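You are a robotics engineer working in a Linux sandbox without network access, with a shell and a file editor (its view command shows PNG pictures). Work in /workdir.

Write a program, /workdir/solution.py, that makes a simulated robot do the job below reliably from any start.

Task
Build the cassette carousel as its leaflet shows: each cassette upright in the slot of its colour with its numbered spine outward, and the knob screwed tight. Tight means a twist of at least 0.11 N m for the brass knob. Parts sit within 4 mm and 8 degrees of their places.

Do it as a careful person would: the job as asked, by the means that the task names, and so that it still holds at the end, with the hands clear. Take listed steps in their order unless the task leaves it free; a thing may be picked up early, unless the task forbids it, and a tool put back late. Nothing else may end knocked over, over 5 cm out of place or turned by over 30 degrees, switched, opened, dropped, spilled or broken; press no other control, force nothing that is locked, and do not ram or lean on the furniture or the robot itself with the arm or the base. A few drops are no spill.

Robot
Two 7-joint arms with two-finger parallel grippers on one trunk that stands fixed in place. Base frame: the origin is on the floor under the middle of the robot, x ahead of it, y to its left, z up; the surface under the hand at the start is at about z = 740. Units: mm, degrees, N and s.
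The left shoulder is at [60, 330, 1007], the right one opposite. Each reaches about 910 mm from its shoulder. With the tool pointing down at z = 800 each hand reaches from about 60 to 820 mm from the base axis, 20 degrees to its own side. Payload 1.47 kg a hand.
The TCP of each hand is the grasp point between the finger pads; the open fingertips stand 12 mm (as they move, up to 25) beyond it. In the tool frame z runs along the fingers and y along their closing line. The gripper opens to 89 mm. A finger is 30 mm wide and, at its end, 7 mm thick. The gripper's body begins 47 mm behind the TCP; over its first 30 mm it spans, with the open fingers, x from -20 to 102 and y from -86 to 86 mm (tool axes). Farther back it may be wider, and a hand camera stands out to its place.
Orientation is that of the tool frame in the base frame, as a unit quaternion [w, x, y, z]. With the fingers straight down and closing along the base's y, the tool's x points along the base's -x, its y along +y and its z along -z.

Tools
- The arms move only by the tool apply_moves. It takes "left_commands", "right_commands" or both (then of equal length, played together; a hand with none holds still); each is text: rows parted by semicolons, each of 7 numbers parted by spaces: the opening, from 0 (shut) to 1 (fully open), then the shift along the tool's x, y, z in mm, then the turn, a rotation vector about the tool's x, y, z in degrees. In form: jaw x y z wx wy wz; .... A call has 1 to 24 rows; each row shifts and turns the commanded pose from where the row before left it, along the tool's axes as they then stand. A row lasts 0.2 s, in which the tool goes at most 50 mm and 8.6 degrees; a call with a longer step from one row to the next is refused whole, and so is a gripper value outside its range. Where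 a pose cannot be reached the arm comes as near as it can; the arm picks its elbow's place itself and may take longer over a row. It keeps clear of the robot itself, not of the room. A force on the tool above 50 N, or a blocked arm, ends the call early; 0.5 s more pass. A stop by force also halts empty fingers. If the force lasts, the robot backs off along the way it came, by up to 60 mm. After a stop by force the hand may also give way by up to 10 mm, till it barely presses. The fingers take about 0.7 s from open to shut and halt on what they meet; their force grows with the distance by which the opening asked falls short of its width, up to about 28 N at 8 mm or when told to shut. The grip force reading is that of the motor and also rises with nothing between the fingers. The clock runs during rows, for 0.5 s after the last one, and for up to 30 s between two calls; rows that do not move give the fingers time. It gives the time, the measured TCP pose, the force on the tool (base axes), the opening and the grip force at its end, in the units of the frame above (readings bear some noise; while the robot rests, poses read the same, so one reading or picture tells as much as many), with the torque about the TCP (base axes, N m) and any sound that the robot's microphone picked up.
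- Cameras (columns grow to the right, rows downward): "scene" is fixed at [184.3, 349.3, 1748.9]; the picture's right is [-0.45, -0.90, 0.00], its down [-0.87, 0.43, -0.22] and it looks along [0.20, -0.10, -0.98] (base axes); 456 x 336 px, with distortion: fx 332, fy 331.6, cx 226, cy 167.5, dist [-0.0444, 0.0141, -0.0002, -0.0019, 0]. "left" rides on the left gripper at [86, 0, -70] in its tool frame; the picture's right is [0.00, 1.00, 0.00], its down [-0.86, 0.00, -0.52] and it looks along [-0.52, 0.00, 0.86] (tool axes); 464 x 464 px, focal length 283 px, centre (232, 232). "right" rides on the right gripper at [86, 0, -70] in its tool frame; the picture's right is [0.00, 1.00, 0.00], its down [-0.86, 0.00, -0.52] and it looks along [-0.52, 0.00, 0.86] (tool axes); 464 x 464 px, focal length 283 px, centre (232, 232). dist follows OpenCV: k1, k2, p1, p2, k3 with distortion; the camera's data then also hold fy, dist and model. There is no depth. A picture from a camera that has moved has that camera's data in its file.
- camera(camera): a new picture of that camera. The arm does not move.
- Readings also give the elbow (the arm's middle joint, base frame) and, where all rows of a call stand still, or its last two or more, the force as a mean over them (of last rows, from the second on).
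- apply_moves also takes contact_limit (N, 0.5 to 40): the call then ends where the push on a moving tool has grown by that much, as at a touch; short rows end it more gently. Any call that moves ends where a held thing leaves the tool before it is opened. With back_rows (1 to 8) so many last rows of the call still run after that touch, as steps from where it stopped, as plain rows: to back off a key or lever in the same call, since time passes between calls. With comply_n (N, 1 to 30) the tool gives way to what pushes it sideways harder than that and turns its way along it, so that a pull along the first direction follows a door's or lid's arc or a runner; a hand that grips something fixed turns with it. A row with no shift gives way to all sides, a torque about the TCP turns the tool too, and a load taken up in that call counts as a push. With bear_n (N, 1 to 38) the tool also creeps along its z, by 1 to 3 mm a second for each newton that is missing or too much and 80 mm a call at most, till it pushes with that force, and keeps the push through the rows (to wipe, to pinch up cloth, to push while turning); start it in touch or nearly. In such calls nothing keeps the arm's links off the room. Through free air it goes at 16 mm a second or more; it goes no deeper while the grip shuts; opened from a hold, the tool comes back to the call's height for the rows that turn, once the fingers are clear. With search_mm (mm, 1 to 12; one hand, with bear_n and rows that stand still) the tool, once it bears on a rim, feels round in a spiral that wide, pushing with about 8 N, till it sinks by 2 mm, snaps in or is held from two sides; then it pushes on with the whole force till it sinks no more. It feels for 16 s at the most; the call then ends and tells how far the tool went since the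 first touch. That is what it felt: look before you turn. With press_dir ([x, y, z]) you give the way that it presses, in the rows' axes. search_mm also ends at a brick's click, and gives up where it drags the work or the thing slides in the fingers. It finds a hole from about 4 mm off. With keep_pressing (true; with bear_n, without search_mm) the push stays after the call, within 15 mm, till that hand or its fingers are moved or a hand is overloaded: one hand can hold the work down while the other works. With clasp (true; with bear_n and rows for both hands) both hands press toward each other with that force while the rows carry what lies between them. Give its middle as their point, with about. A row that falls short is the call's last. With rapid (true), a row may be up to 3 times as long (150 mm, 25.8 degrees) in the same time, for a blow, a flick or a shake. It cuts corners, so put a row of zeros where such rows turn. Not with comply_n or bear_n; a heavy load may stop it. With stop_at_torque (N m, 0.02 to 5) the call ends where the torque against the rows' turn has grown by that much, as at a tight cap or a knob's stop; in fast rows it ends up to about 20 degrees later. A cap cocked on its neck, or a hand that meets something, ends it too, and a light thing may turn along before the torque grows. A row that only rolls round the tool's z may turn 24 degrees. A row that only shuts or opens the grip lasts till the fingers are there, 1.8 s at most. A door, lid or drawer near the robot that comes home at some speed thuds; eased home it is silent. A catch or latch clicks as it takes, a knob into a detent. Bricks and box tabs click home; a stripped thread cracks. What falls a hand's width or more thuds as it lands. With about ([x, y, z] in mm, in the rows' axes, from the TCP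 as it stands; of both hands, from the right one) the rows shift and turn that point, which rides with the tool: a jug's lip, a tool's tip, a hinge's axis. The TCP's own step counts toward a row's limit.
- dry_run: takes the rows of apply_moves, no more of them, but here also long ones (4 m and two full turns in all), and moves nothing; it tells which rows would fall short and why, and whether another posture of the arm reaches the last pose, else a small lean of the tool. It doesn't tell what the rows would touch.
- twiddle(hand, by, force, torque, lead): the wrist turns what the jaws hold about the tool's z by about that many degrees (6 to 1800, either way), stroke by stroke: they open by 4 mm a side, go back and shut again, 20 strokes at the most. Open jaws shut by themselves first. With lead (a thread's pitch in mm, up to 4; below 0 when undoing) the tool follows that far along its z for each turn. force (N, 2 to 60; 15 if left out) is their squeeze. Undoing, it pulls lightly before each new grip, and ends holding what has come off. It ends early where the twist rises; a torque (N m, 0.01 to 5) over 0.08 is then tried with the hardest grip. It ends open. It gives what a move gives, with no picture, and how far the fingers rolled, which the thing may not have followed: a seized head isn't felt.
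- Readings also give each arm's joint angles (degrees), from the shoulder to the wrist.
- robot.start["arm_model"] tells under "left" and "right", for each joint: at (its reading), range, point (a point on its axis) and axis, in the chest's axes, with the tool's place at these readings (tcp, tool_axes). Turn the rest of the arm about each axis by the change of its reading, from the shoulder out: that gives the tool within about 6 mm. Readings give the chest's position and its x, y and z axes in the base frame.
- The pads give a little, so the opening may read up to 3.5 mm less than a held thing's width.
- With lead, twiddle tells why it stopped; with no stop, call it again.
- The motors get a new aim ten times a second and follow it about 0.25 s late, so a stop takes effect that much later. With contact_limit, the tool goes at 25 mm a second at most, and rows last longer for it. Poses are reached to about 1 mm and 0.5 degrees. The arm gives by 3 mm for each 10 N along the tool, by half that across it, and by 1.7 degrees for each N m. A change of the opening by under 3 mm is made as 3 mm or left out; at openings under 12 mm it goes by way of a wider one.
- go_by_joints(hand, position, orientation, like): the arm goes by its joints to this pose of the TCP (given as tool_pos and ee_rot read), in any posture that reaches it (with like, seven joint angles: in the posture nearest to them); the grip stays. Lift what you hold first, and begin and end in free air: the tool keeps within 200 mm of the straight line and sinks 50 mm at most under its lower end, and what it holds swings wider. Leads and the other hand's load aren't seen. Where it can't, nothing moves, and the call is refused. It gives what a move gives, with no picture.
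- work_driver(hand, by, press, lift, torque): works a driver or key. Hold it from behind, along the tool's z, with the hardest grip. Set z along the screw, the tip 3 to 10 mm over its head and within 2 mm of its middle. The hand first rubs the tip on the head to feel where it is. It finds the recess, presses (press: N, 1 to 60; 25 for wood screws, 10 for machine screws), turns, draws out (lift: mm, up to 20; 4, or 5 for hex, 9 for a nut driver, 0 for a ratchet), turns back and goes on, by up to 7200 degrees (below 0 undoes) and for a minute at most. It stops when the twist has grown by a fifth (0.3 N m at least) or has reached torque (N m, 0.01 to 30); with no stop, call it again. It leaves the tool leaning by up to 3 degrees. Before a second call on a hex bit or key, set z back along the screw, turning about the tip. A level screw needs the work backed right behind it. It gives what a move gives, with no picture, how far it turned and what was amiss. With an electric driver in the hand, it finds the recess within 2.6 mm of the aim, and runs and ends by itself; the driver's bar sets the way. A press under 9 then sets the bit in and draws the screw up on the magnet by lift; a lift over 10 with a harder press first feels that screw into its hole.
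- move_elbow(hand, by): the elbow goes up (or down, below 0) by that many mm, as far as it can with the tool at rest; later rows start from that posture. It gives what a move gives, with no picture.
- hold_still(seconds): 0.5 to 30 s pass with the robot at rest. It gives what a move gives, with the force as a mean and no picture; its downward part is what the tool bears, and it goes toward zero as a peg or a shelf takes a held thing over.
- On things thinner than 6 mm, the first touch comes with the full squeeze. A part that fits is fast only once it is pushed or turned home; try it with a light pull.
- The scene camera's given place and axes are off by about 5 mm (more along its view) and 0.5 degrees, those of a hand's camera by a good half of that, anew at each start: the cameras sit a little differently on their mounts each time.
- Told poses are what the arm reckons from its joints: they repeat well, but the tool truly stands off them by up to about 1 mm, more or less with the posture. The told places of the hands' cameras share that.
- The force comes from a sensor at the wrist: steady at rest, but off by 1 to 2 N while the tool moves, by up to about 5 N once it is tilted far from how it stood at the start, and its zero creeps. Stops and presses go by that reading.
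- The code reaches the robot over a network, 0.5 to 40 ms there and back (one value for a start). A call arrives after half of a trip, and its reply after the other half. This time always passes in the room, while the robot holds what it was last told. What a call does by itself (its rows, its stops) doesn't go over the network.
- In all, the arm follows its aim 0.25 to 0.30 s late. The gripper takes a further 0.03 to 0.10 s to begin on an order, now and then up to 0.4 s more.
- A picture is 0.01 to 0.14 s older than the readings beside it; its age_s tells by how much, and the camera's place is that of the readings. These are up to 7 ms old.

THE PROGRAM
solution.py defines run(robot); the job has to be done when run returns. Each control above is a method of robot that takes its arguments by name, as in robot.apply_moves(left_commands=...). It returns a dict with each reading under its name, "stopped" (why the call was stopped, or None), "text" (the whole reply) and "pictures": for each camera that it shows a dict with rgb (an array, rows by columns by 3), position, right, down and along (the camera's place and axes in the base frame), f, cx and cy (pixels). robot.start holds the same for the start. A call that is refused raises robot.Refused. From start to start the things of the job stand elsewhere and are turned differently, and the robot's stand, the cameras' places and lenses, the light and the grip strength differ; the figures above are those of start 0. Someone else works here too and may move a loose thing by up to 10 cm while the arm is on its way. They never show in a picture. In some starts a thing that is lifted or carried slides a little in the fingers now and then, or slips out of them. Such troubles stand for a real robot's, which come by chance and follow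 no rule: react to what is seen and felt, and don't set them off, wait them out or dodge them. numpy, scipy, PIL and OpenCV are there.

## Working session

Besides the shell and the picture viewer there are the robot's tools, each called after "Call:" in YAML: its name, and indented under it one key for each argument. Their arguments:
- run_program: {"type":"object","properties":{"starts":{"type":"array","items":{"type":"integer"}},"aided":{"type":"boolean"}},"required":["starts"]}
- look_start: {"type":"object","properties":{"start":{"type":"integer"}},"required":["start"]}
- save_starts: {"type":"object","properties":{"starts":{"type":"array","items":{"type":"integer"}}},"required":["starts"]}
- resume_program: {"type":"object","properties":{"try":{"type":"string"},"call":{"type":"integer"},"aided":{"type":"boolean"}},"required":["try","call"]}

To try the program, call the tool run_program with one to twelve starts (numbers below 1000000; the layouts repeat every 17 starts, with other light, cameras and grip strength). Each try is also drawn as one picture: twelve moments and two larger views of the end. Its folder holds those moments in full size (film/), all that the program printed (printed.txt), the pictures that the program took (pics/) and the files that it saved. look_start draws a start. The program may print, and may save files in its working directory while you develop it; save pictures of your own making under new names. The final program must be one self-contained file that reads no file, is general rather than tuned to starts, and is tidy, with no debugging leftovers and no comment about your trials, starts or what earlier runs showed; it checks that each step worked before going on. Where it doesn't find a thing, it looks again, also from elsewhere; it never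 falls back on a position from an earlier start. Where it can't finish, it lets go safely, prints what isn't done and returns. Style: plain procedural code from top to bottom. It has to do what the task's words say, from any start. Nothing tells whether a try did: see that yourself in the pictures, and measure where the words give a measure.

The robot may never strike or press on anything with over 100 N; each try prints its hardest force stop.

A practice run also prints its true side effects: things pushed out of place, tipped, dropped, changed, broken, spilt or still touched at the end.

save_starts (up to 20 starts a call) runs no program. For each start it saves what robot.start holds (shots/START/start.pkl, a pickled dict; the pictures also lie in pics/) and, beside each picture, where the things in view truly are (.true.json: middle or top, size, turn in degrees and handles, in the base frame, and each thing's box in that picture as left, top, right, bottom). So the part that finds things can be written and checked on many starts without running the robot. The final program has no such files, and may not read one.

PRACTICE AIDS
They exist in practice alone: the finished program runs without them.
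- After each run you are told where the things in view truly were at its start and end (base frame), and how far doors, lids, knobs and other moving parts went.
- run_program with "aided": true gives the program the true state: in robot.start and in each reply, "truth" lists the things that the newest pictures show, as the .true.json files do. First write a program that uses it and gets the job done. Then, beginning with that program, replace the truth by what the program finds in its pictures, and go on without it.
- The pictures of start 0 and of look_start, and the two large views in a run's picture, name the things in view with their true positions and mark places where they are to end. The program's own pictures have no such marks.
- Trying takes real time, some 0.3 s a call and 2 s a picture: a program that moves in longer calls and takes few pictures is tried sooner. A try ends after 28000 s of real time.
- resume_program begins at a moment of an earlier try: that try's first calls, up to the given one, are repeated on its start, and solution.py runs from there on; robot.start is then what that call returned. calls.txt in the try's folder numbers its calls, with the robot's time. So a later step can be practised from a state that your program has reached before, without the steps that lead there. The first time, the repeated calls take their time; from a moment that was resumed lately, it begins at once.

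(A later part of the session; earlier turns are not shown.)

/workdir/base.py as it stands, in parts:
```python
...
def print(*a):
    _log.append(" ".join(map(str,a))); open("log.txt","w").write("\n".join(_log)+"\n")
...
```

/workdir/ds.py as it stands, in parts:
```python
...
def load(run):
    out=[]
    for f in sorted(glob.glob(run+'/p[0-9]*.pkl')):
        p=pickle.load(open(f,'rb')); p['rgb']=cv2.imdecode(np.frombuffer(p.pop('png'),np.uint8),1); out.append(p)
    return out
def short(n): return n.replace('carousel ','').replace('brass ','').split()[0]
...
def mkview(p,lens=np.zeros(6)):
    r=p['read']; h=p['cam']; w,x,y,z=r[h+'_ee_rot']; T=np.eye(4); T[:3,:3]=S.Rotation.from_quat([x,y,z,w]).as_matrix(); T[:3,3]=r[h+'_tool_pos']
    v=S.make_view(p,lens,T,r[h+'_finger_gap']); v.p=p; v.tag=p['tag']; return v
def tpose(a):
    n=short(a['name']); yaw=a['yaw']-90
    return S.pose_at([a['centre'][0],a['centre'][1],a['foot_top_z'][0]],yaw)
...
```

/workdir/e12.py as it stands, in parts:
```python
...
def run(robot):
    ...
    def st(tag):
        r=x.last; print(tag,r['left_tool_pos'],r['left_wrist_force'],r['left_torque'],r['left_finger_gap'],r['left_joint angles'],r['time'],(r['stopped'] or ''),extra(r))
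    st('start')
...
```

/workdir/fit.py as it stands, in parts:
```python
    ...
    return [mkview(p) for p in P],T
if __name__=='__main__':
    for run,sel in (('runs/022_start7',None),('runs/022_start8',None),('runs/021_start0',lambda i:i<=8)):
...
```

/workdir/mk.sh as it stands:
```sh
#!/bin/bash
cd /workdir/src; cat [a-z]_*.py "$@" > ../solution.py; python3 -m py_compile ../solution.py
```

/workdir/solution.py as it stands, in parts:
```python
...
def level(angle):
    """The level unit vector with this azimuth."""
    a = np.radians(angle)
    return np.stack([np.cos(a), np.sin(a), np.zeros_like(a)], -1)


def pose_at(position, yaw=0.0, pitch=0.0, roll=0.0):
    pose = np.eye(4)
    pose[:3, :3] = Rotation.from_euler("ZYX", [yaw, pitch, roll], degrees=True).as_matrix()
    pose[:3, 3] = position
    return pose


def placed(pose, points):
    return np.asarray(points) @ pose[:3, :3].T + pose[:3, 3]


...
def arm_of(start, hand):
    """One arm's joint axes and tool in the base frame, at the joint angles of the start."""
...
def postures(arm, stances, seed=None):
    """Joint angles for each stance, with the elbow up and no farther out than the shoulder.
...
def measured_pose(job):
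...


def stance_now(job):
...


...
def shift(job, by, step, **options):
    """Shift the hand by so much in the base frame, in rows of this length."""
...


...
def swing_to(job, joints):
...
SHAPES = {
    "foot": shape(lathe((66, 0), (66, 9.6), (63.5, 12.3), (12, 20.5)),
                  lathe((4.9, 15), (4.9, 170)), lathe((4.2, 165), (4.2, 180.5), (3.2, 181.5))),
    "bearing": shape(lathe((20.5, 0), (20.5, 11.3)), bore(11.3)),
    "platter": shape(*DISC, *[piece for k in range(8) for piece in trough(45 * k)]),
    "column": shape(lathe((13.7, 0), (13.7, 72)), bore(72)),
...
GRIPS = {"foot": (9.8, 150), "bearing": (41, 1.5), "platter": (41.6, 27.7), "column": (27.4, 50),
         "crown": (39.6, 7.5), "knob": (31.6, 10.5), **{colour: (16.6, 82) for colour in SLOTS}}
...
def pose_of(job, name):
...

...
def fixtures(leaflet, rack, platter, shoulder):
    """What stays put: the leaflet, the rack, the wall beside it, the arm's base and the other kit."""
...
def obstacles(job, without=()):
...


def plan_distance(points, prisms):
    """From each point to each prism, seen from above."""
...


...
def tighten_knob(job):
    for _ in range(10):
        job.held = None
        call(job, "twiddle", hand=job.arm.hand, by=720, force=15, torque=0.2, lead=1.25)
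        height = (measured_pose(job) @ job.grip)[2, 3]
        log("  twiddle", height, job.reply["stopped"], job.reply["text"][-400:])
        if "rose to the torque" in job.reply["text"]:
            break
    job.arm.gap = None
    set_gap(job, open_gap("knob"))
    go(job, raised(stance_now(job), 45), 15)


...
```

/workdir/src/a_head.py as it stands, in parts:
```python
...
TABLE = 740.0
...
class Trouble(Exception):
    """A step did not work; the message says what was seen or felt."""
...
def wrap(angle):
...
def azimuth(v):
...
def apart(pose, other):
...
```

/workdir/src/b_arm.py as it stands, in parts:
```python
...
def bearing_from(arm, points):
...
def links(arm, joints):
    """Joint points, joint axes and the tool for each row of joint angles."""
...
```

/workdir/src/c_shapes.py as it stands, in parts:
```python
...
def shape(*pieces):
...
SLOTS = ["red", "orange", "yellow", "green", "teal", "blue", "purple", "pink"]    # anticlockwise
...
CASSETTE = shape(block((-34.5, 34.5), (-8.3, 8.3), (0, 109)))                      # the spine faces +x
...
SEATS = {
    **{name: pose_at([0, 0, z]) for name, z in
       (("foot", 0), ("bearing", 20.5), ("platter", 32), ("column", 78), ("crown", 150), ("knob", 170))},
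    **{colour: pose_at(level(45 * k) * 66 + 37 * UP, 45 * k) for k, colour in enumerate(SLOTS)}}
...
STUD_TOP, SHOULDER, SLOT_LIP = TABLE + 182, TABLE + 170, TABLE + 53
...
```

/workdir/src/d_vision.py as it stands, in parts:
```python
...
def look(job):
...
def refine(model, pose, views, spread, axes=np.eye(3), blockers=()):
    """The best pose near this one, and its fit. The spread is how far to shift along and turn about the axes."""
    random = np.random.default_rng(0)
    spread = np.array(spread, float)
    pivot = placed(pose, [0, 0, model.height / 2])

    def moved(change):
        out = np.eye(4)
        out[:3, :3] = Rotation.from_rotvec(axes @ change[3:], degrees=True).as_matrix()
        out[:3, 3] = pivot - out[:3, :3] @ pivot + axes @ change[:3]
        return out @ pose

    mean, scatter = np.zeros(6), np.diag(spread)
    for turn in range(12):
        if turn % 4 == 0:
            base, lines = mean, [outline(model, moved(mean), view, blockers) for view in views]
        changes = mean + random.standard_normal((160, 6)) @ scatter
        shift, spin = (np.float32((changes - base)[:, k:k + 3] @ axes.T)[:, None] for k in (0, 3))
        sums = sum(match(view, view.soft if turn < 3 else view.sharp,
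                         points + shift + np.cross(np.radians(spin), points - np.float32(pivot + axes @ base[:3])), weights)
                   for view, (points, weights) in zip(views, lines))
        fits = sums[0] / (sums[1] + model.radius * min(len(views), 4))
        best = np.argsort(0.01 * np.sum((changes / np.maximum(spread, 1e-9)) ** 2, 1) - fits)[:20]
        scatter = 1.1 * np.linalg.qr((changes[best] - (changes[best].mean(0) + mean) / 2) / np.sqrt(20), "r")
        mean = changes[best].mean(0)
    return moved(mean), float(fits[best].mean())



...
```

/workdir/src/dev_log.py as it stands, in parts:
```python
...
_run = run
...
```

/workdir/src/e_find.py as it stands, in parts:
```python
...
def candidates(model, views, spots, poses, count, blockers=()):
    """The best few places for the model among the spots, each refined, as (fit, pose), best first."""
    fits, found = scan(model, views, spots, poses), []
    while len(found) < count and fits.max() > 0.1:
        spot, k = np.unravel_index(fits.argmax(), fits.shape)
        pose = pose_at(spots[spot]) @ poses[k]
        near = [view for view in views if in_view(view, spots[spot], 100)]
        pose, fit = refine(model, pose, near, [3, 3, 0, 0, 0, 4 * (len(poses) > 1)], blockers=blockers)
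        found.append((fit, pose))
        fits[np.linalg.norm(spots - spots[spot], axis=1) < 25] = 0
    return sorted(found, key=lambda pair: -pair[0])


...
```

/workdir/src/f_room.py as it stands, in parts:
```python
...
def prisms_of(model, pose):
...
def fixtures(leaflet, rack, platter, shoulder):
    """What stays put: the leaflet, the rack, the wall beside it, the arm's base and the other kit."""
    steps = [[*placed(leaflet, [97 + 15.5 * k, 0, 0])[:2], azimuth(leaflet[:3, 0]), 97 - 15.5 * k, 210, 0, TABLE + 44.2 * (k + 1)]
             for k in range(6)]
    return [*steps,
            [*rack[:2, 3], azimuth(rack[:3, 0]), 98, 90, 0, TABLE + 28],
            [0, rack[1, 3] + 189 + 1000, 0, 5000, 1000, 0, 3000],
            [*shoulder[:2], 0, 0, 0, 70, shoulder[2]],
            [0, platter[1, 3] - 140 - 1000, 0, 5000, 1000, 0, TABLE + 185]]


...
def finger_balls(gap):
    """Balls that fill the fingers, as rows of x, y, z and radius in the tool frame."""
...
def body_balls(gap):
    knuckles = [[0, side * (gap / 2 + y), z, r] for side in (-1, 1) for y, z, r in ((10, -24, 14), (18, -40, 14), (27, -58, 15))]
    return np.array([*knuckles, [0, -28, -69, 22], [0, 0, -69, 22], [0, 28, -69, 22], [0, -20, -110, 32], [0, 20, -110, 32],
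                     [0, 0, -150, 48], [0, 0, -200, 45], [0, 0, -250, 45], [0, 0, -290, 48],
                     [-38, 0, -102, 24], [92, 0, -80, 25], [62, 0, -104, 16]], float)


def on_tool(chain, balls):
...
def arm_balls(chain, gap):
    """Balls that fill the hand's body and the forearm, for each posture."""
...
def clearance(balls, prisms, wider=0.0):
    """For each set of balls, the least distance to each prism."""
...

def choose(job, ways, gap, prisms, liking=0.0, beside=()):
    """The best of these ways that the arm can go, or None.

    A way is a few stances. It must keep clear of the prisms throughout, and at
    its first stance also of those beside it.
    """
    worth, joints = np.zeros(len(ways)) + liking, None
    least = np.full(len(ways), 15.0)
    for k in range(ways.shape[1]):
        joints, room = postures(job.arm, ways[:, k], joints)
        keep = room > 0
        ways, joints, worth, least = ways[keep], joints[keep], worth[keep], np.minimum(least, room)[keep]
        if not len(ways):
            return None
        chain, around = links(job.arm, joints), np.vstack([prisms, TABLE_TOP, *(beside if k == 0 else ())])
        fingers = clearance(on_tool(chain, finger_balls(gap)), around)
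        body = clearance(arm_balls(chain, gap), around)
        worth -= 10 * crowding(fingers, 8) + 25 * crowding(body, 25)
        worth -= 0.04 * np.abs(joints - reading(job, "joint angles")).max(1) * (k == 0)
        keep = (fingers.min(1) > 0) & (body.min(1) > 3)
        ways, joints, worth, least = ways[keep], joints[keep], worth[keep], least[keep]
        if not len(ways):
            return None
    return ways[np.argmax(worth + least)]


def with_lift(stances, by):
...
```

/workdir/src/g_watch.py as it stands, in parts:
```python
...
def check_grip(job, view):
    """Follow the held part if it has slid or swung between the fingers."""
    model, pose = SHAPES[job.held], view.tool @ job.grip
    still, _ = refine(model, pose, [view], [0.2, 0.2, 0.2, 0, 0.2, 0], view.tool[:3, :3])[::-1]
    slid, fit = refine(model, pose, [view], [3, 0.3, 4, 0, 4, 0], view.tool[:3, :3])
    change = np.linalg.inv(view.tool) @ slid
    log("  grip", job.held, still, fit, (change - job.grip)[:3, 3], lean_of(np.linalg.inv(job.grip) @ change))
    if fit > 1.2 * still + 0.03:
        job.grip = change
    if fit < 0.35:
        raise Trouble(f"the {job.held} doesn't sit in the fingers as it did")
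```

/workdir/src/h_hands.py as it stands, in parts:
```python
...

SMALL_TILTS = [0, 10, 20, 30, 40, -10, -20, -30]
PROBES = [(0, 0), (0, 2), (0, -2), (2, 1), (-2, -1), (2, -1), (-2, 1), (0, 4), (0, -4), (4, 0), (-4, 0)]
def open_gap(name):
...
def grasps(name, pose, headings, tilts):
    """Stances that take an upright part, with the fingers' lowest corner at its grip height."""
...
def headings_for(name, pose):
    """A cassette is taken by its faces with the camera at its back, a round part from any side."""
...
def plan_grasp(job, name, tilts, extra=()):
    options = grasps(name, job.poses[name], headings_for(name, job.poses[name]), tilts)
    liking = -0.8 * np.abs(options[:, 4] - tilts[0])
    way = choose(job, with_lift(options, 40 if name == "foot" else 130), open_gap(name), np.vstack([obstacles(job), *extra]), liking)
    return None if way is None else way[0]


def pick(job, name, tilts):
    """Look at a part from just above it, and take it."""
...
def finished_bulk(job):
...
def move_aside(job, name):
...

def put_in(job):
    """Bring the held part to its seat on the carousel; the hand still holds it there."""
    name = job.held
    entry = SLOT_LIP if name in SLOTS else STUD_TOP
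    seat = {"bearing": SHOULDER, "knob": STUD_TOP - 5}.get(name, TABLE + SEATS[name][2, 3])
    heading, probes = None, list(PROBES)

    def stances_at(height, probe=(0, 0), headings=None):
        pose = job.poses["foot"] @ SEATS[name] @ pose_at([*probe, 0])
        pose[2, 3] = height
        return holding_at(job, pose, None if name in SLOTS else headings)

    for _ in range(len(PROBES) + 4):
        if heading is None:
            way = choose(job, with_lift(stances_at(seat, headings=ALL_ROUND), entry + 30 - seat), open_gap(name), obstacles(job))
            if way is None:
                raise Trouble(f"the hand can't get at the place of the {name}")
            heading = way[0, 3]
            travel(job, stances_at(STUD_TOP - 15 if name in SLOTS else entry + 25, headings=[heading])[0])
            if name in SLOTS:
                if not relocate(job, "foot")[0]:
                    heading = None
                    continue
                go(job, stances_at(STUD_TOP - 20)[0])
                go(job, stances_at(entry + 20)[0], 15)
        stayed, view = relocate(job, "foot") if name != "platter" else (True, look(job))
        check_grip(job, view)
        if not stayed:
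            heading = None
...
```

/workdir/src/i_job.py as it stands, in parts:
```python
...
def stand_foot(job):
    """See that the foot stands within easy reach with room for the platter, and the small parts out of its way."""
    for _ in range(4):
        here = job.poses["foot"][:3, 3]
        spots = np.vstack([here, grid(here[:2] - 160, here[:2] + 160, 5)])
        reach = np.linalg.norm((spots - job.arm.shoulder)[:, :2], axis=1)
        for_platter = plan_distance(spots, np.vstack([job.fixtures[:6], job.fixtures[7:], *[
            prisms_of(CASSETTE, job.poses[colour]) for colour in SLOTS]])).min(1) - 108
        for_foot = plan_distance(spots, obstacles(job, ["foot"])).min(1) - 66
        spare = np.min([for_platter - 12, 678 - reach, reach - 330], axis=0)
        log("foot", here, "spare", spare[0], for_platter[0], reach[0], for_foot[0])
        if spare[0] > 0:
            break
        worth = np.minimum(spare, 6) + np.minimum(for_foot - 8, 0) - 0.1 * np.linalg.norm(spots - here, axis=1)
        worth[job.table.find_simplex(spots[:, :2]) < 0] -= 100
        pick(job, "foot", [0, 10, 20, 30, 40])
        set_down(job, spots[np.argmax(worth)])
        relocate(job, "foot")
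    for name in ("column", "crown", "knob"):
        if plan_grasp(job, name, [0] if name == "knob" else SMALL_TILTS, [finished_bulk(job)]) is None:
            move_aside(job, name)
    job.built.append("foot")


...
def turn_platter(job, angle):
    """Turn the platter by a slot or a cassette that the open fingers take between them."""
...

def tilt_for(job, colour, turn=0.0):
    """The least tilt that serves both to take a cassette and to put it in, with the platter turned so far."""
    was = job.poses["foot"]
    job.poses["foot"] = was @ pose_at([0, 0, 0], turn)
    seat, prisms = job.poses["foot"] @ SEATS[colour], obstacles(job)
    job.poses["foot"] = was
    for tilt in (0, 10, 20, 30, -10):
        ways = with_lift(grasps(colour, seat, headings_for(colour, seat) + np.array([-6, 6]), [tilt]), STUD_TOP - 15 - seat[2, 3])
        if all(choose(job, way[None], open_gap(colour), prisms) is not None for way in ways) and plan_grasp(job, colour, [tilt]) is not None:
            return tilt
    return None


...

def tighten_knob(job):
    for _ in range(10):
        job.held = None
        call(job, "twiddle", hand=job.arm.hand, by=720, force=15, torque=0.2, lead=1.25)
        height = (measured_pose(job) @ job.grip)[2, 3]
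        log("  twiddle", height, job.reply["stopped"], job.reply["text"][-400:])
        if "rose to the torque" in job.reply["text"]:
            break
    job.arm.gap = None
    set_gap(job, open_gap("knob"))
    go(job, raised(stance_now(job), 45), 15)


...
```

Call:
run_program:
  starts: [7]
  aided: true

```text
start 7: the program ran to its end; ended at 64 s after 38 calls; force stops 0; side effects: none; picture: runs/023_start7/film.png
truly, at the start (base frame, mm): carousel foot middle [485.0, 109.0, 831.0], turned -112.0 degrees; brass bearing middle [280.0, 338.0, 745.0], turned -163.0 degrees; carousel platter middle [476.0, -118.0, 763.0], turned -84.0 degrees; red cassette case middle [502.0, 348.0, 798.0], turned -90.0 degrees; orange cassette case middle [398.0, 302.0, 798.0], turned -90.0 degrees; yellow cassette case middle [502.0, 256.0, 798.0], turned -90.0 degrees; green cassette case middle [398.0, 394.0, 798.0], turned -90.0 degrees; teal cassette case middle [398.0, 256.0, 798.0], turned -90.0 degrees; blue cassette case middle [502.0, 302.0, 798.0], turned -90.0 degrees; purple cassette case middle [398.0, 348.0, 798.0], turned -90.0 degrees; pink cassette case middle [502.0, 394.0, 798.0], turned -90.0 degrees; carousel column middle [237.0, 180.0, 776.0], turned -180.0 degrees; carousel crown middle [282.0, -79.0, 750.0], turned -36.0 degrees; brass knob middle [322.0, 208.0, 755.0], turned -115.0 degrees; carousel leaflet middle [740.0, 123.0, 873.0], turned -88.0 degrees; paper panel middle [503.0, -350.0, 811.0], turned -90.0 degrees
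truly, at the end (base frame, mm): carousel foot middle [485.0, 109.0, 831.0], turned -112.0 degrees; brass bearing middle [280.0, 338.0, 745.0], turned -163.0 degrees; carousel platter middle [476.0, -118.0, 763.0], turned -84.0 degrees; orange cassette case middle [398.0, 302.0, 798.0], turned -90.0 degrees; green cassette case middle [398.0, 394.0, 798.0], turned -90.0 degrees; teal cassette case middle [398.0, 256.0, 798.0], turned -90.0 degrees; carousel column middle [237.0, 180.0, 776.0], turned -180.0 degrees; carousel crown middle [282.0, -79.0, 750.0], turned -36.0 degrees; brass knob middle [322.0, 208.0, 755.0], turned -115.0 degrees; paper panel middle [423.0, -350.0, 811.0], turned -90.0 degrees; paper panel middle [467.0, -350.0, 811.0], turned -90.0 degrees; paper panel middle [503.0, -350.0, 811.0], turned -90.0 degrees; paper panel middle [543.0, -350.0, 811.0], turned -90.0 degrees; lantern post middle [305.0, -421.0, 828.0], turned 0.0 degrees; lantern post middle [305.0, -369.0, 828.0], turned 90.0 degrees; lantern post middle [305.0, -473.0, 828.0], turned -90.0 degrees
 ~~~~^^^^^
  File "solution.py", line 1323, in run
    fit_part(job, name)
    ~~~~~~~~^^^^^^^^^^^
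  File "solution.py", line 1293, in fit_part
    pick(job, name, {"platter": [-35, -40, -45], "knob": [0]}.get(name, SMALL_TILTS))
    ~~~~^^^^^^^^^^^^^^^^^^^^^^^^^^^^^^^^^^^^^^^^^^^^^^^^^^^^^^^^^^^^^^^^^^^^^^^^^^^^^
  File "solution.py", line 1024, in pick
    if relocate(job, name)[0]:
       ~~~~~~~~^^^^^^^^^^^
  File "solution.py", line 955, in relocate
    if fit < SURE:
       ^^^^^^^^^^
ValueError: The truth value of an array with more than one element is ambiguous. Use a.any() or a.all()
```

```bash
cd /workdir; python3 - <<'E'
import re
def sub(f,a,b):
    s=open('src/'+f).read(); assert a in s,(f,a); open('src/'+f,'w').write(s.replace(a,b))
sub('d_vision.py',"return moved(mean), float(fits[best].mean())","return float(fits[best].mean()), moved(mean)")
sub('d_vision.py',"The best pose near this one, and its fit.","The best fit near this pose, and the pose that gives it.")
sub('e_find.py',"""        pose, fit = refine(model, pose, near, [3, 3, 0, 0, 0, 4 * (len(poses) > 1)], blockers=blockers)
        found.append((fit, pose))
""","""        found.append(refine(model, pose, near, [3, 3, 0, 0, 0, 4 * (len(poses) > 1)], blockers=blockers))
""")
sub('g_watch.py',"view.tool[:3, :3])[::-1]","view.tool[:3, :3])")
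sub('g_watch.py',"slid, fit = refine","fit, slid = refine")
E
./mk.sh dev_log.py; cat runs/023_start7/log.txt | cut -c1-200 | head -30
cat > mock.py <<'E'
import sys,pickle,numpy as np,time,os
import solution as S
from ds import short,tpose
L=pickle.load(open('lay.pkl','rb')); OUT=[]
S.log=lambda *a: OUT.append(' '.join(str(np.round(v,1)) if isinstance(v,(np.ndarray,float,np.floating)) else str(v) for v in a))
S.trace=lambda *a:None
class Robot:
    class Refused(Exception): pass
    def __init__(s,k):
        s.start=pickle.load(open(f'shots/{k}/start.pkl','rb')); s.r=dict(s.start); s.arms={h:S.arm_of(s.start,h) for h in('left','right')}; s.n=0; s.r['stopped']=None; s.r['text']='rose to the torque'
    def put(s,h,T,q):
        x,y,z,w=S.Rotation.from_matrix(T[:3,:3]).as_quat(); s.r[h+'_tool_pos']=T[:3,3].copy(); s.r[h+'_ee_rot']=[w,x,y,z]; s.r[h+'_joint angles']=q; s.n+=1; s.r['time']=s.n; return dict(s.r)
    def job(s,h): return S.SimpleNamespace(reply=s.r,arm=s.arms[h])
    def apply_moves(s,left_commands=None,right_commands=None,**k):
        h='left' if left_commands else 'right'; T=S.measured_pose(s.job(h))
        for row in (left_commands or right_commands).split(';'):
            v=np.array(row.split(),float); assert np.linalg.norm(v[1:4])<=50 and np.linalg.norm(v[4:])<=8.6,v
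            D=np.eye(4); D[:3,3]=v[1:4]; D[:3,:3]=S.Rotation.from_rotvec(v[4:],degrees=True).as_matrix(); T=T@D
        s.r[h+'_finger_gap']=max(v[0]*89,s.width if v[0]==0 else 0); q=np.array(s.r[h+'_joint angles'],float)
        s.put(h,T,q); st=S.stance_now(s.job(h)); q,room=S.postures(s.arms[h],st[None],q[None])
        if room[0]<-6 and h=='left': OUT.append(f'WARN reach {np.round(st)} {np.round(q[0])} {room[0]:.0f}')
        return s.put(h,T,q[0])
    def go_by_joints(s,hand,position,orientation,like):
        T=np.eye(4); T[:3,3]=position; w,x,y,z=orientation; T[:3,:3]=S.Rotation.from_quat([x,y,z,w]).as_matrix(); return s.put(hand,T,np.array(like))
    def twiddle(s,**k): return dict(s.r)
def layout(k,seed):
    d={short(n):a for n,a in L[k].items()}; P={n:tpose(d[n]) for n in S.ORDER if n in d}
    for n,(a,dx,dy) in dict(orange=('teal',0,46),purple=('teal',0,92),green=('teal',0,138),yellow=('teal',104,0),blue=('teal',104,46),red=('teal',104,92)).items(): P[n]=S.pose_at([dx,dy,0])@P[a]
    rack=S.pose_at(np.mean([P[c][:3,3] for c in S.SLOTS],0)*[1,1,0]+[0,0,740])
    lf={0:(610,151,-3),7:(646,121,2),8:(923,66,3)}.get(k,(rack[0,3]+205,P['foot'][1,3]-10,0))
    return P,rack,S.pose_at([lf[0],lf[1],740],lf[2])
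def run(k,seed=0):
    R=Robot(k); OUT.clear()
    def survey(job):
        R.j=job; P,rack,leaf=layout(k,seed); job.poses=P; job.fixtures=S.fixtures(leaf,rack,P['platter'],job.arm.shoulder); job.table=S.Delaunay([p[:2,3] for p in P.values()])
        if seed:
            g=np.random.default_rng(seed*100+k); n=g.choice(['foot','platter','bearing','column','crown','knob'])
            for _ in range(200):
                p=S.pose_at(S.level(g.uniform(0,360))*g.uniform(50,100))@P[n]
                if S.plan_distance(p[:3,3],S.obstacles(job,[n])).min()>S.SHAPES[n].radius+5 and p[0,3]>rack[0,3]-235+S.SHAPES[n].radius*.5: P[n]=p; OUT.append(f'MOVED {n} {np.round(p[:2,3])}'); break
            P['platter']=P['platter']@S.pose_at([0,0,0],g.uniform(0,360))
        st=np.array([450,130,1040,-30,0.]); S.swing_to(job,S.postures(job.arm,st[None])[0][0])
    S.survey=survey
    S.look=lambda job:S.SimpleNamespace(tool=S.measured_pose(job))
    def rel(job,name): R.width=S.GRIPS[name][0] if not job.held else job.width; return True,S.look(job)
    S.relocate=rel; S.refine=lambda m,p,*a,**k:(1.,p); S.check_grip=lambda *a:None; S.blockers_for=lambda *a:[]
    def sink(job,seat,entry): S.shift(job,[0,0,seat-S.pose_of(job,job.held)[2,3]],20); OUT.append(f'SEAT {job.held} {np.round(S.stance_now(job))}'); return seat
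    def press(job,point,bottom,stop): b=max(bottom,772); S.shift(job,[0,0,b-S.placed(S.measured_pose(job),point)[2]],20); return b
    S.sink=sink; S.press_down=press; R.width=0
    tp=getattr(S,'_tp',S.turn_platter); S._tp=tp
    def turn(job,a): OUT.append(f'TURN {a:.0f}'); tp(job,a)
    S.turn_platter=turn
    so=sys.stdout; sys.stdout=open(os.devnull,'w'); t=time.time()
    try: S._run(R)
    finally: sys.stdout=so
    least=[float(l.split()[-1]) for l in OUT if 'least' in l]
    print(k,seed,'calls',R.n,f'{time.time()-t:.0f}s','least',min(least,default=0),'via',sum('via 2' in l for l in OUT),[l for l in OUT if l.startswith(('WARN','STOP','MOVED'))][:4],'turns',[l[5:] for l in OUT if l.startswith('TURN')],
      'picks',' '.join(l.split()[1][:2]+':'+l.split('[')[1].split(']')[0].split()[4].rstrip('.0') for l in OUT if 'picked' in l),flush=True)
if __name__=='__main__':
    seed=int(sys.argv[1])
    for k in map(int,sys.argv[2:]) if len(sys.argv)>2 else range(17): run(k,seed)
    if len(sys.argv)==3: open('v/mock.txt','w').write('\n'.join(OUT))
E
python3 mock.py 0 7
```

```text
  pic 0 call 5 foot [485.0, 109.0, 831.0] y-112.0 t0 z[740.0, 922.0]
  pic 1 call 8 foot [485.0, 109.0, 831.0] y-112.0 t0 z[740.0, 922.0]
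  pic 2 call 11 foot [485.0, 109.0, 831.0] y-112.0 t0 z[740.0, 922.0]
  pic 3 call 14 foot [485.0, 109.0, 831.0] y-112.0 t0 z[740.0, 922.0]
  pic 4 call 17 foot [485.0, 109.0, 831.0] y-112.0 t0 z[740.0, 922.0]
  pic 5 call 20 foot [485.0, 109.0, 831.0] y-112.0 t0 z[740.0, 922.0]
  pic 6 call 24 foot [485.0, 109.0, 831.0] y-112.0 t0 z[740.0, 922.0]
  pic 7 call 27 foot [485.0, 109.0, 831.0] y-112.0 t0 z[740.0, 922.0]
  pic 8 call 30 foot [485.0, 109.0, 831.0] y-112.0 t0 z[740.0, 922.0]
rack 257 1.19 [0.1 4.  3.1 0.3 3.  1.2 4.1 8.6] [1.0, 1.0, 1.0, 1.0, 2.1, 2.2, 1.3, 1.4]
leaflet 0.67 [646.  120.4 740. ] 2.16
crown [(1.2, [283.0, -78.0]), (0.27, [960.0, 68.0]), (0.23, [259.0, -84.0]), (0.17, [260.0, 460.0])]
column [(1.13, [237.0, 181.0]), (0.7, [965.0, 62.0]), (0.6, [958.0, 15.0]), (0.25, [326.0, 201.0])]
bearing [(0.86, [280.0, 338.0]), (0.61, [964.0, 66.0]), (0.37, [320.0, 199.0]), (0.25, [958.0, -32.0])]
knob [(0.99, [322.0, 209.0]), (0.69, [956.0, 17.0]), (0.64, [955.0, 63.0]), (0.44, [328.0, 193.0])]
lens [-0.2 -1.2  5.4  0.3 -0.1  0.3]
== foot 40.6
foot [485.  109.7 740. ] spare 18.9 30.9 478.9 53.5
== bearing 40.6
  travel [ 484.1  110.  1040.3   97.4    0. ] to [280.5 338.2 827.7 140.   10. ] up 1040.3 via 0 cost 3. least 42.5
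  pic 9 call 37 foot [485.0, 109.0, 831.0] y-112.0 t0 z[740.0, 922.0]
Traceback (most recent call last):
  File "solution.py", line 1361, in run
    try: _run(R())
         ~~~~^^^^^
  File "solution.py", line 1323, in run
    fit_part(job, name)
    ~~~~~~~~^^^^^^^^^^^
  File "solution.py", line 1293, in fit_part
    pick(job, name, {"platter": [-35, -40, -45], "knob": [0]}.get(name, SMALL_TILTS))
7 0 calls 38 1s least 23.5 via 0 ["STOPPED the hand can't get at the bearing to press it"] turns [] picks be:1
```

```bash
cd /workdir; cat > t3.py <<'E'
import mock,solution as S,numpy as np
np.set_printoptions(precision=0,suppress=True,linewidth=220)
ch=S.choose
def c(job,ways,gap,prisms,liking=0.,beside=()):
    r=ch(job,ways,gap,prisms,liking,beside)
    if r is None and len(ways)>5:
        j=None
        for k in range(ways.shape[1]):
            j,room=S.postures(job.arm,ways[:,k],j); chain=S.links(job.arm,j); ar=np.vstack([prisms,S.TABLE_TOP])
            print('key',k,ways[0,k]); print(' room',room[:36]); print(' fing',S.clearance(S.on_tool(chain,S.finger_balls(gap)),ar).min(1)[:36]); b=S.clearance(S.arm_balls(chain,gap),ar); print(' body',b.min(1)[:36]); print(' which',b.argmin(1)[:36])
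    return r
S.choose=c
import sys; mock.run(int(sys.argv[2]),int(sys.argv[1]))
E
python3 t3.py 0 7 | tail -12
```

```text
7 0 calls 38 1s least 23.5 via 0 ["STOPPED the hand can't get at the bearing to press it"] turns [] picks be:1
```

```bash
cd /workdir; sed -i 's/^ch=S.choose/ch=S.choose\nimport sys,functools; print=functools.partial(print,file=sys.stderr)/' t3.py; python3 t3.py 0 7 2>&1| tail -12
```

```text
key 0 [485. 109. 892.   0.   0.]
 room [ 40.  40.  40.  40.  40.  40.  40.  40.  40.  40.  40.  30.  20.  10.  -0. -10.  -6.   4.  14.  24.  34.  40.  40.  40.  40.  40.  40.  40.  40.  40.  40.  40.  40.  40.  40.  40.]
 fing [4. 4. 4. 4. 4. 4. 4. 4. 4. 4. 4. 4. 4. 4. 4. 4. 4. 4. 4. 4. 4. 4. 4. 4. 4. 4. 4. 4. 4. 4. 4. 4. 4. 4. 4. 4.]
 body [1. 1. 1. 1. 1. 1. 1. 1. 1. 1. 1. 1. 1. 1. 1. 1. 1. 1. 1. 1. 1. 1. 1. 1. 1. 1. 1. 1. 1. 1. 1. 1. 1. 1. 1. 1.]
 which [12 12 12 12 12 12 12 12 12 12 12 12 12 12 12 12 12 12 12 12 12 12 12 12 12 12 12 12 12 12 12 12 12 12 12 12]
key 1 [485. 109. 972.   0.   0.]
 room [ 52.  52.  52.  52.  52.  52.  52.  52.  52.  50.  40.  30.  20.  10.  -0. -10.  -6.   4.  14.  24.  34.  44.  52.  52.  52.  52.  52.  52.  52.  52.  52.  52.  52.  52.  52.  52.]
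 fing [27. 27. 27. 27. 27. 27. 27. 27. 27. 27. 27. 27. 27. 27. 27. 27. 27. 27. 27. 27. 27. 27. 27. 27. 27. 27. 27. 27. 27. 27. 27. 27. 27. 27. 27. 27.]
 body [62. 62. 62. 62. 62. 62. 62. 62. 62. 62. 62. 62. 62. 62. 62. 62. 62. 62. 62. 62. 62. 62. 62. 62. 62. 62. 62. 62. 62. 62. 62. 62. 62. 62. 62. 62.]
 which [12 12 12 12 12 12 12 12 12 12 12 12 12 12 12 12 12 12 12 12 12 12 12 12 12 12 12 12 12 12 12 12 12 12 12 12]
7 0 calls 38 1s least 23.5 via 0 ["STOPPED the hand can't get at the bearing to press it"] turns [] picks be:1
```

```bash
cd /workdir; cat > ed.py <<'E'
def sub(f,a,b,n=1):
    s=open('/workdir/src/'+f).read(); assert s.count(a)>=1,(f,a); assert n==0 or s.count(a)==n,(f,a,s.count(a)); open('/workdir/src/'+f,'w').write(s.replace(a,b))
def between(f,a,b,new):
    s=open('/workdir/src/'+f).read(); i=s.index(a); j=s.index(b,i) if b else len(s); open('/workdir/src/'+f,'w').write(s[:i]+new+s[j:])
E
python3 - <<'E'
from ed import *
sub('f_room.py',"((10, -24, 14), (18, -40, 14), (27, -58, 15))","((13, -24, 10), (20, -40, 13), (27, -58, 15))")
sub('f_room.py',"""            [*shoulder[:2], 0, 0, 0, 70, shoulder[2]],
""","""            [leaflet[0, 3] + 260 + 1000, 0, 0, 1000, 5000, 0, 3000],
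            [*shoulder[:2], 0, 0, 0, 70, shoulder[2]],
""")
sub('f_room.py',"the leaflet, the rack, the wall beside it, the arm's base","the leaflet, the rack, the walls beside and behind them, the arm's base")
E
./mk.sh dev_log.py; (python3 mock.py 0 0 1 2 3 4 5 6 7 8 > v/a.txt 2>&1 & python3 mock.py 0 9 10 11 12 13 14 15 16 > v/b.txt 2>&1; wait); cat v/a.txt v/b.txt | cut -c1-330
```

```text
0 0 calls 511 8s least 21.4 via 0 [] turns ['-50'] picks kn: be:-1 pl:-35 co:-1 gr: ye: or: re: pi: pu: bl: te: cr: kn:
1 0 calls 607 11s least 20.1 via 0 [] turns ['50', '50', '50', '50', '50', '50', '50', '50'] picks co:3 be: pl:-35 co: gr: ye:1 or:-1 re:1 pi:1 pu: bl:1 te: cr: kn:
2 0 calls 513 9s least 19.7 via 1 [] turns [] picks kn:2 be: pl:-35 co: gr: ye: or: re: pi: pu: bl: te: cr: kn:
3 0 calls 485 9s least 21.0 via 1 [] turns ['-50'] picks be:-2 pl:-35 co: gr: ye: or: re:-1 pi:-1 pu: bl: te: cr: kn:
4 0 calls 536 10s least 15.5 via 0 [] turns ['-50', '-50'] picks kn:-1 be:2 pl:-35 co: gr: ye: or: re: pi: pu: bl: te: cr: kn:
5 0 calls 502 9s least 18.1 via 0 [] turns ['-50', '-50'] picks be:1 pl:-35 co: gr: ye: or: re: pi: pu: bl: te: cr: kn:
6 0 calls 545 11s least 21.0 via 1 [] turns ['-50', '-50', '50', '50', '50'] picks be: pl:-35 co: gr: ye: or: re: pi: pu: bl: te: cr: kn:
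7 0 calls 488 8s least 21.1 via 0 [] turns ['-50'] picks be:1 pl:-35 co:-1 gr: ye: or: re: pi: pu: bl: te: cr: kn:
8 0 calls 35 1s least 30.0 via 0 ["STOPPED the hand can't get at the knob"] turns [] picks fo:1
9 0 calls 529 11s least 15.1 via 0 [] turns ['-50', '-50'] picks kn: be: pl:-35 co: gr:-1 ye: or: re: pi: pu: bl:-1 te:-1 cr: kn:
10 0 calls 479 8s least 21.2 via 0 [] turns ['-50'] picks be: pl:-35 co: gr: ye: or: re: pi: pu: bl: te: cr: kn:
11 0 calls 109 2s least 23.5 via 0 ["STOPPED the hand can't get at the place of the column"] turns [] picks be: pl:-35 co:
12 0 calls 108 2s least 23.5 via 0 ["STOPPED the hand can't get at the place of the column"] turns [] picks be: pl:-35 co:
13 0 calls 538 11s least 18.5 via 0 [] turns ['50', '-50', '-50'] picks kn:-1 be:-1 pl:-35 co: gr: ye: or:-1 re: pi: pu: bl: te: cr: kn:
14 0 calls 465 8s least 21.3 via 0 [] turns [] picks be: pl:-35 co: gr: ye: or: re: pi: pu: bl: te: cr: kn:
15 0 calls 140 2s least 21.6 via 0 ["STOPPED the hand can't get at the place of the column"] turns [] picks kn:-2 be: pl:-35 co:
16 0 calls 574 11s least 21.7 via 0 [] turns ['-50', '50', '50'] picks fo: co:3 be: pl:-35 co: gr:-1 ye: or: re: pi: pu: bl: te:2 cr: kn:
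```

```bash
cd /workdir; python3 - <<'E'
from ed import *
sub('f_room.py',"def choose(job, ways, gap, prisms, liking=0.0, beside=()):","def choose(job, ways, gap, prisms, liking=0.0, beside=(), spare=0.0):")
sub('f_room.py',"keep = room > 0","keep = room > spare")
sub('f_room.py',"(body.min(1) > 3)","(body.min(1) > 3 + spare / 2)")
sub('f_room.py',"its first stance also of those beside it.","its first stance also of those beside it, with some mm and degrees to spare.")
sub('h_hands.py',"SMALL_TILTS = [0, 10, 20, 30, 40, -10, -20, -30]","SMALL_TILTS = [0, 10, 20, 30, 40, 50, -10, -20, -30]")
sub('h_hands.py',"liking = -0.8 * np.abs(options[:, 4] - tilts[0])","liking = -1.5 * np.abs(options[:, 4])")
between('h_hands.py','def put_in(','    heading, probes','''def heights_for(name):
    """For the part's underside: where it comes to rest, where it enters, and where it is brought from."""
    if name in SLOTS:
        return TABLE + SEATS[name][2, 3], SLOT_LIP, STUD_TOP - 15
    return {"bearing": SHOULDER, "knob": STUD_TOP - 5}.get(name, TABLE + SEATS[name][2, 3]), STUD_TOP, STUD_TOP + 22


def tilts_for(job, name):
    """The tilts of the hand with which the part can be put into its place."""
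    seat, _, above = heights_for(name)
    pose, prisms = job.poses["foot"] @ SEATS[name], obstacles(job, [name])
    pose[2, 3] = seat
    tilts = [0, 10, 20, 30] if name in SLOTS else {"platter": [-35, -40, -45], "knob": [0]}.get(name, SMALL_TILTS)
    return [tilt for tilt in tilts if choose(job, with_lift(grasps(name, pose, headings_for(name, pose), [tilt]), above - seat),
                                             open_gap(name), prisms, spare=2) is not None]


def put_in(job):
    """Bring the held part to its seat on the carousel; the hand still holds it there."""
    name = job.held
    seat, entry, above = heights_for(name)
''')
sub('h_hands.py',"ALL_ROUND), entry + 30 - seat), open_gap(name), obstacles(job))","ALL_ROUND), above - seat), open_gap(name), obstacles(job), spare=-4)")
sub('h_hands.py',"stances_at(STUD_TOP - 15 if name in SLOTS else entry + 25, headings","stances_at(above, headings")
sub('h_hands.py',"""    options = grasps(name, job.poses[name]""","""    if not tilts:
        return None
    options = grasps(name, job.poses[name]""")
between('i_job.py','def tilt_for(','def tighten_knob','''def take(job, name):
    """Take a part so that it can be put in, first turning the platter or moving the part if need be."""
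    for _ in range(8):
        tilts = tilts_for(job, name)
        if plan_grasp(job, name, tilts) is not None:
            return pick(job, name, tilts)
        if name in SLOTS:
            slot = azimuth((job.poses["foot"] @ SEATS[name])[:3, 0])
            turn_platter(job, np.clip(wrap(bearing_from(job.arm, job.poses["foot"][:3, 3]) + 205 - slot), -60, 60))
        else:
            move_aside(job, name)
    raise Trouble(f"the {name} can't be brought to its place")


''')
between('i_job.py','        if name in SLOTS:\n            take_cassette','    put_in(job)','        take(job, name)\n')
sub('i_job.py',"678 - reach","668 - reach")
sub('i_job.py',"np.vstack([job.fixtures[:6], job.fixtures[7:], *[\n            prisms_of(CASSETTE, job.poses[colour]) for colour in SLOTS]])).min(1) - 108","tall[tall[:, 6] > TABLE + 32]).min(1) - 108")
sub('i_job.py',"        for_platter =","        tall = obstacles(job, set(job.poses) - set(SLOTS))\n        for_platter =")
E
./mk.sh dev_log.py; python3 t3.py 0 8 2>&1| tail -12 | cut -c1-200;  (python3 mock.py 0 1 6 8 11 > v/a.txt 2>&1 & python3 mock.py 0 12 15 16 3 > v/b.txt 2>&1; wait); cat v/a.txt v/b.txt | cut -c1-330
```

```text
 which [59 59 59 59 59 59 59 59 59 59 54 54 54 54 54 54 54 54 59 59 66 66 66 59 59 59 59 59 54 54 54 54 54 54 54 54]
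key 0 [862. 278. 775.   0.   0.]
 room [-100. -100. -100. -100. -100. -100. -100. -100. -100. -100. -100. -100. -100. -100. -100. -100. -100. -100. -100. -100. -100. -100. -100. -100. -100. -100. -100. -100. -100. -100. -100. -100. -
 fing [ 10.   6.   2.  -2.  -5. -10. -13. -12. -10. -10. -11. -13. -11.  -6.  -5.  -2.   2.   6.  10.   6.   2.  -2.  -5. -10. -13. -12. -10. -10. -11. -13. -11.  -6.  -5.  -2.   2.   7.]
 body [ -4.  -4.  -7. -10. -14. -18. -20. -20. -14. -10. -10. -15. -23. -30. -26. -13. -23. -28. -13. -24. -27. -13. -14. -18. -20. -20. -14. -10. -10. -15. -23. -18. -14. -10.  -7.  -7.]
 which [59 54 54 59 59 59 59 59 59 59 54 54 54 56 56 56 59 59 59 54 54 54 59 59 59 59 59 59 54 54 54 54 54 54 59 59]
key 1 [862. 278. 905.   0.   0.]
 room [-100. -100. -100. -100. -100. -100. -100. -100. -100. -100. -100. -100. -100. -100. -100. -100. -100. -100. -100. -100. -100. -100. -100. -100. -100. -100. -100. -100. -100. -100. -100. -100. -
 fing [31. 27. 24. 21. 19. 19. 20. 20. 20. 19. 19. 21. 21. 20. 20. 22. 24. 27. 31. 27. 24. 21. 19. 19. 20. 20. 20. 19. 19. 21. 21. 20. 20. 22. 24. 27.]
 body [64. 60. 57. 55. 53. 52. 51. 51. 51. 52. 52. 51. 52. 53. 54. 56. 58. 61. 64. 60. 57. 55. 53. 52. 51. 51. 51. 52. 52. 51. 52. 53. 54. 56. 58. 61.]
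 which [59 59 59 59 59 59 59 59 59 59 54 54 54 54 54 54 54 54 59 59 59 59 59 59 59 59 59 59 54 54 54 54 54 54 54 54]
8 0 calls 35 1s least 30.0 via 0 ["STOPPED the hand can't get at the knob"] turns [] picks fo:1
1 0 calls 568 12s least 13.8 via 0 [] turns ['-60', '-60', '60', '60', '60'] picks co:3 be: pl:-35 co: gr: ye:1 or: re:1 pi:1 pu: bl:1 te: cr: kn:
6 0 calls 537 12s least 20.5 via 0 [] turns ['-60', '-60', '60', '60', '60'] picks be: pl:-35 co: gr: ye: or: re: pi: pu: bl: te: cr: kn:
8 0 calls 35 1s least 30.0 via 0 ["STOPPED the hand can't get at the knob"] turns [] picks fo:1
11 0 calls 554 13s least 8.9 via 0 [] turns ['-60', '60', '60', '60'] picks fo: be: pl:-35 co: gr: ye: or: re: pi: pu: bl: te: cr: kn:
12 0 calls 565 13s least 20.5 via 0 ['WARN reach [723. 192. 997. -60.  -0.] [ 12.  52.   0.  34.   0.  94. -48.] -8'] turns ['-60', '-60', '60', '60', '60'] picks fo: be: pl:-35 co:-1 gr: ye:1 or: re:1 pi:1 pu: bl:1 te: cr: kn:
15 0 calls 589 13s least 10.9 via 0 [] turns ['-60', '-60', '60', '60', '60'] picks fo: kn:-1 be: pl:-35 co:-1 gr: ye: or: re: pi: pu: bl: te: cr: kn:
16 0 calls 576 13s least 20.2 via 0 [] turns ['-60', '-60', '-60', '-60'] picks fo: co:3 be: pl:-35 co: gr: ye: or: re: pi: pu: bl: te:1 cr: kn:
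3 0 calls 516 11s least 20.4 via 0 [] turns ['60', '60', '60', '60'] picks be:-1 pl:-35 co: gr: ye: or: re: pi: pu: bl: te: cr: kn:
```

```bash
cd /workdir; python3 - <<'E'
from ed import *
sub('h_hands.py','40 if name == "foot" else 130','85 if name == "foot" else 130')
sub('i_job.py',"""        if plan_grasp(job, name, [0] if name == "knob" else SMALL_TILTS, [finished_bulk(job)]) is None:
""","""        if apart(job.poses[name], job.poses["foot"]) < 180 and plan_grasp(job, name, [0], [finished_bulk(job)]) is None:
""")
E
./mk.sh dev_log.py; python3 mock.py 0 8 0 | cut -c1-330
```

```text
8 0 calls 606 13s least 20.1 via 0 [] turns ['60', '60', '60', '60', '60', '60'] picks fo:2 be: pl:-35 co:-1 gr: ye:1 or: re:1 pi:1 pu: bl:1 te: cr: kn:3 kn:
0 0 calls 528 10s least 19.7 via 0 [] turns ['-60', '-60'] picks kn: be: pl:-35 co:1 gr: ye: or: re: pi: pu: bl: te: cr: kn:
```

Call:
run_program:
  starts: [7]
  aided: true

```text
start 7: the program ran to its end; ended at 166 s after 114 calls; force stops 0; side effects: none; picture: runs/024_start7/film.png
truly, at the start (base frame, mm): carousel foot middle [485.0, 109.0, 831.0], turned -112.0 degrees; brass bearing middle [280.0, 338.0, 745.0], turned -163.0 degrees; carousel platter middle [476.0, -118.0, 763.0], turned -84.0 degrees; red cassette case middle [502.0, 348.0, 798.0], turned -90.0 degrees; orange cassette case middle [398.0, 302.0, 798.0], turned -90.0 degrees; yellow cassette case middle [502.0, 256.0, 798.0], turned -90.0 degrees; green cassette case middle [398.0, 394.0, 798.0], turned -90.0 degrees; teal cassette case middle [398.0, 256.0, 798.0], turned -90.0 degrees; blue cassette case middle [502.0, 302.0, 798.0], turned -90.0 degrees; purple cassette case middle [398.0, 348.0, 798.0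], turned -90.0 degrees; pink cassette case middle [502.0, 394.0, 798.0], turned -90.0 degrees; carousel column middle [237.0, 180.0, 776.0], turned -180.0 degrees; carousel crown middle [282.0, -79.0, 750.0], turned -36.0 degrees; brass knob middle [322.0, 208.0, 755.0], turned -115.0 degrees; carousel leaflet middle [740.0, 123.0, 873.0], turned -88.0 degrees; paper panel middle [503.0, -350.0, 811.0], turned -90.0 degrees
truly, at the end (base frame, mm): carousel foot middle [485.0, 109.0, 831.0], turned -112.0 degrees; brass bearing middle [485.0, 109.0, 902.0], turned 117.0 degrees; carousel platter middle [476.0, -118.0, 763.0], turned -84.0 degrees; yellow cassette case middle [502.0, 256.0, 798.0], turned -90.0 degrees; teal cassette case middle [398.0, 256.0, 798.0], turned -90.0 degrees; carousel column middle [237.0, 180.0, 776.0], turned -180.0 degrees; carousel crown middle [282.0, -79.0, 750.0], turned -36.0 degrees; brass knob middle [322.0, 208.0, 755.0], turned -115.0 degrees; carousel leaflet middle [740.0, 123.0, 873.0], turned -88.0 degrees; paper panel middle [423.0, -350.0, 811.0], turned -90.0 degrees; paper panel middle [467.0, -350.0, 811.0], turned -90.0 degrees; paper panel middle [503.0, -350.0, 811.0], turned -90.0 degrees; paper panel middle [543.0, -350.0, 811.0], turned -90.0 degrees; lantern post middle [305.0, -421.0, 828.0], turned 0.0 degrees; lantern post middle [305.0, -369.0, 828.0], turned 90.0 degrees; lantern post middle [305.0, -473.0, 828.0], turned -90.0 degrees
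Stopped: the hand didn't get where it should: out of reach. Not done: bearing, platter, column, green, yellow, orange, red, pink, purple, blue, teal, crown, knob.
```

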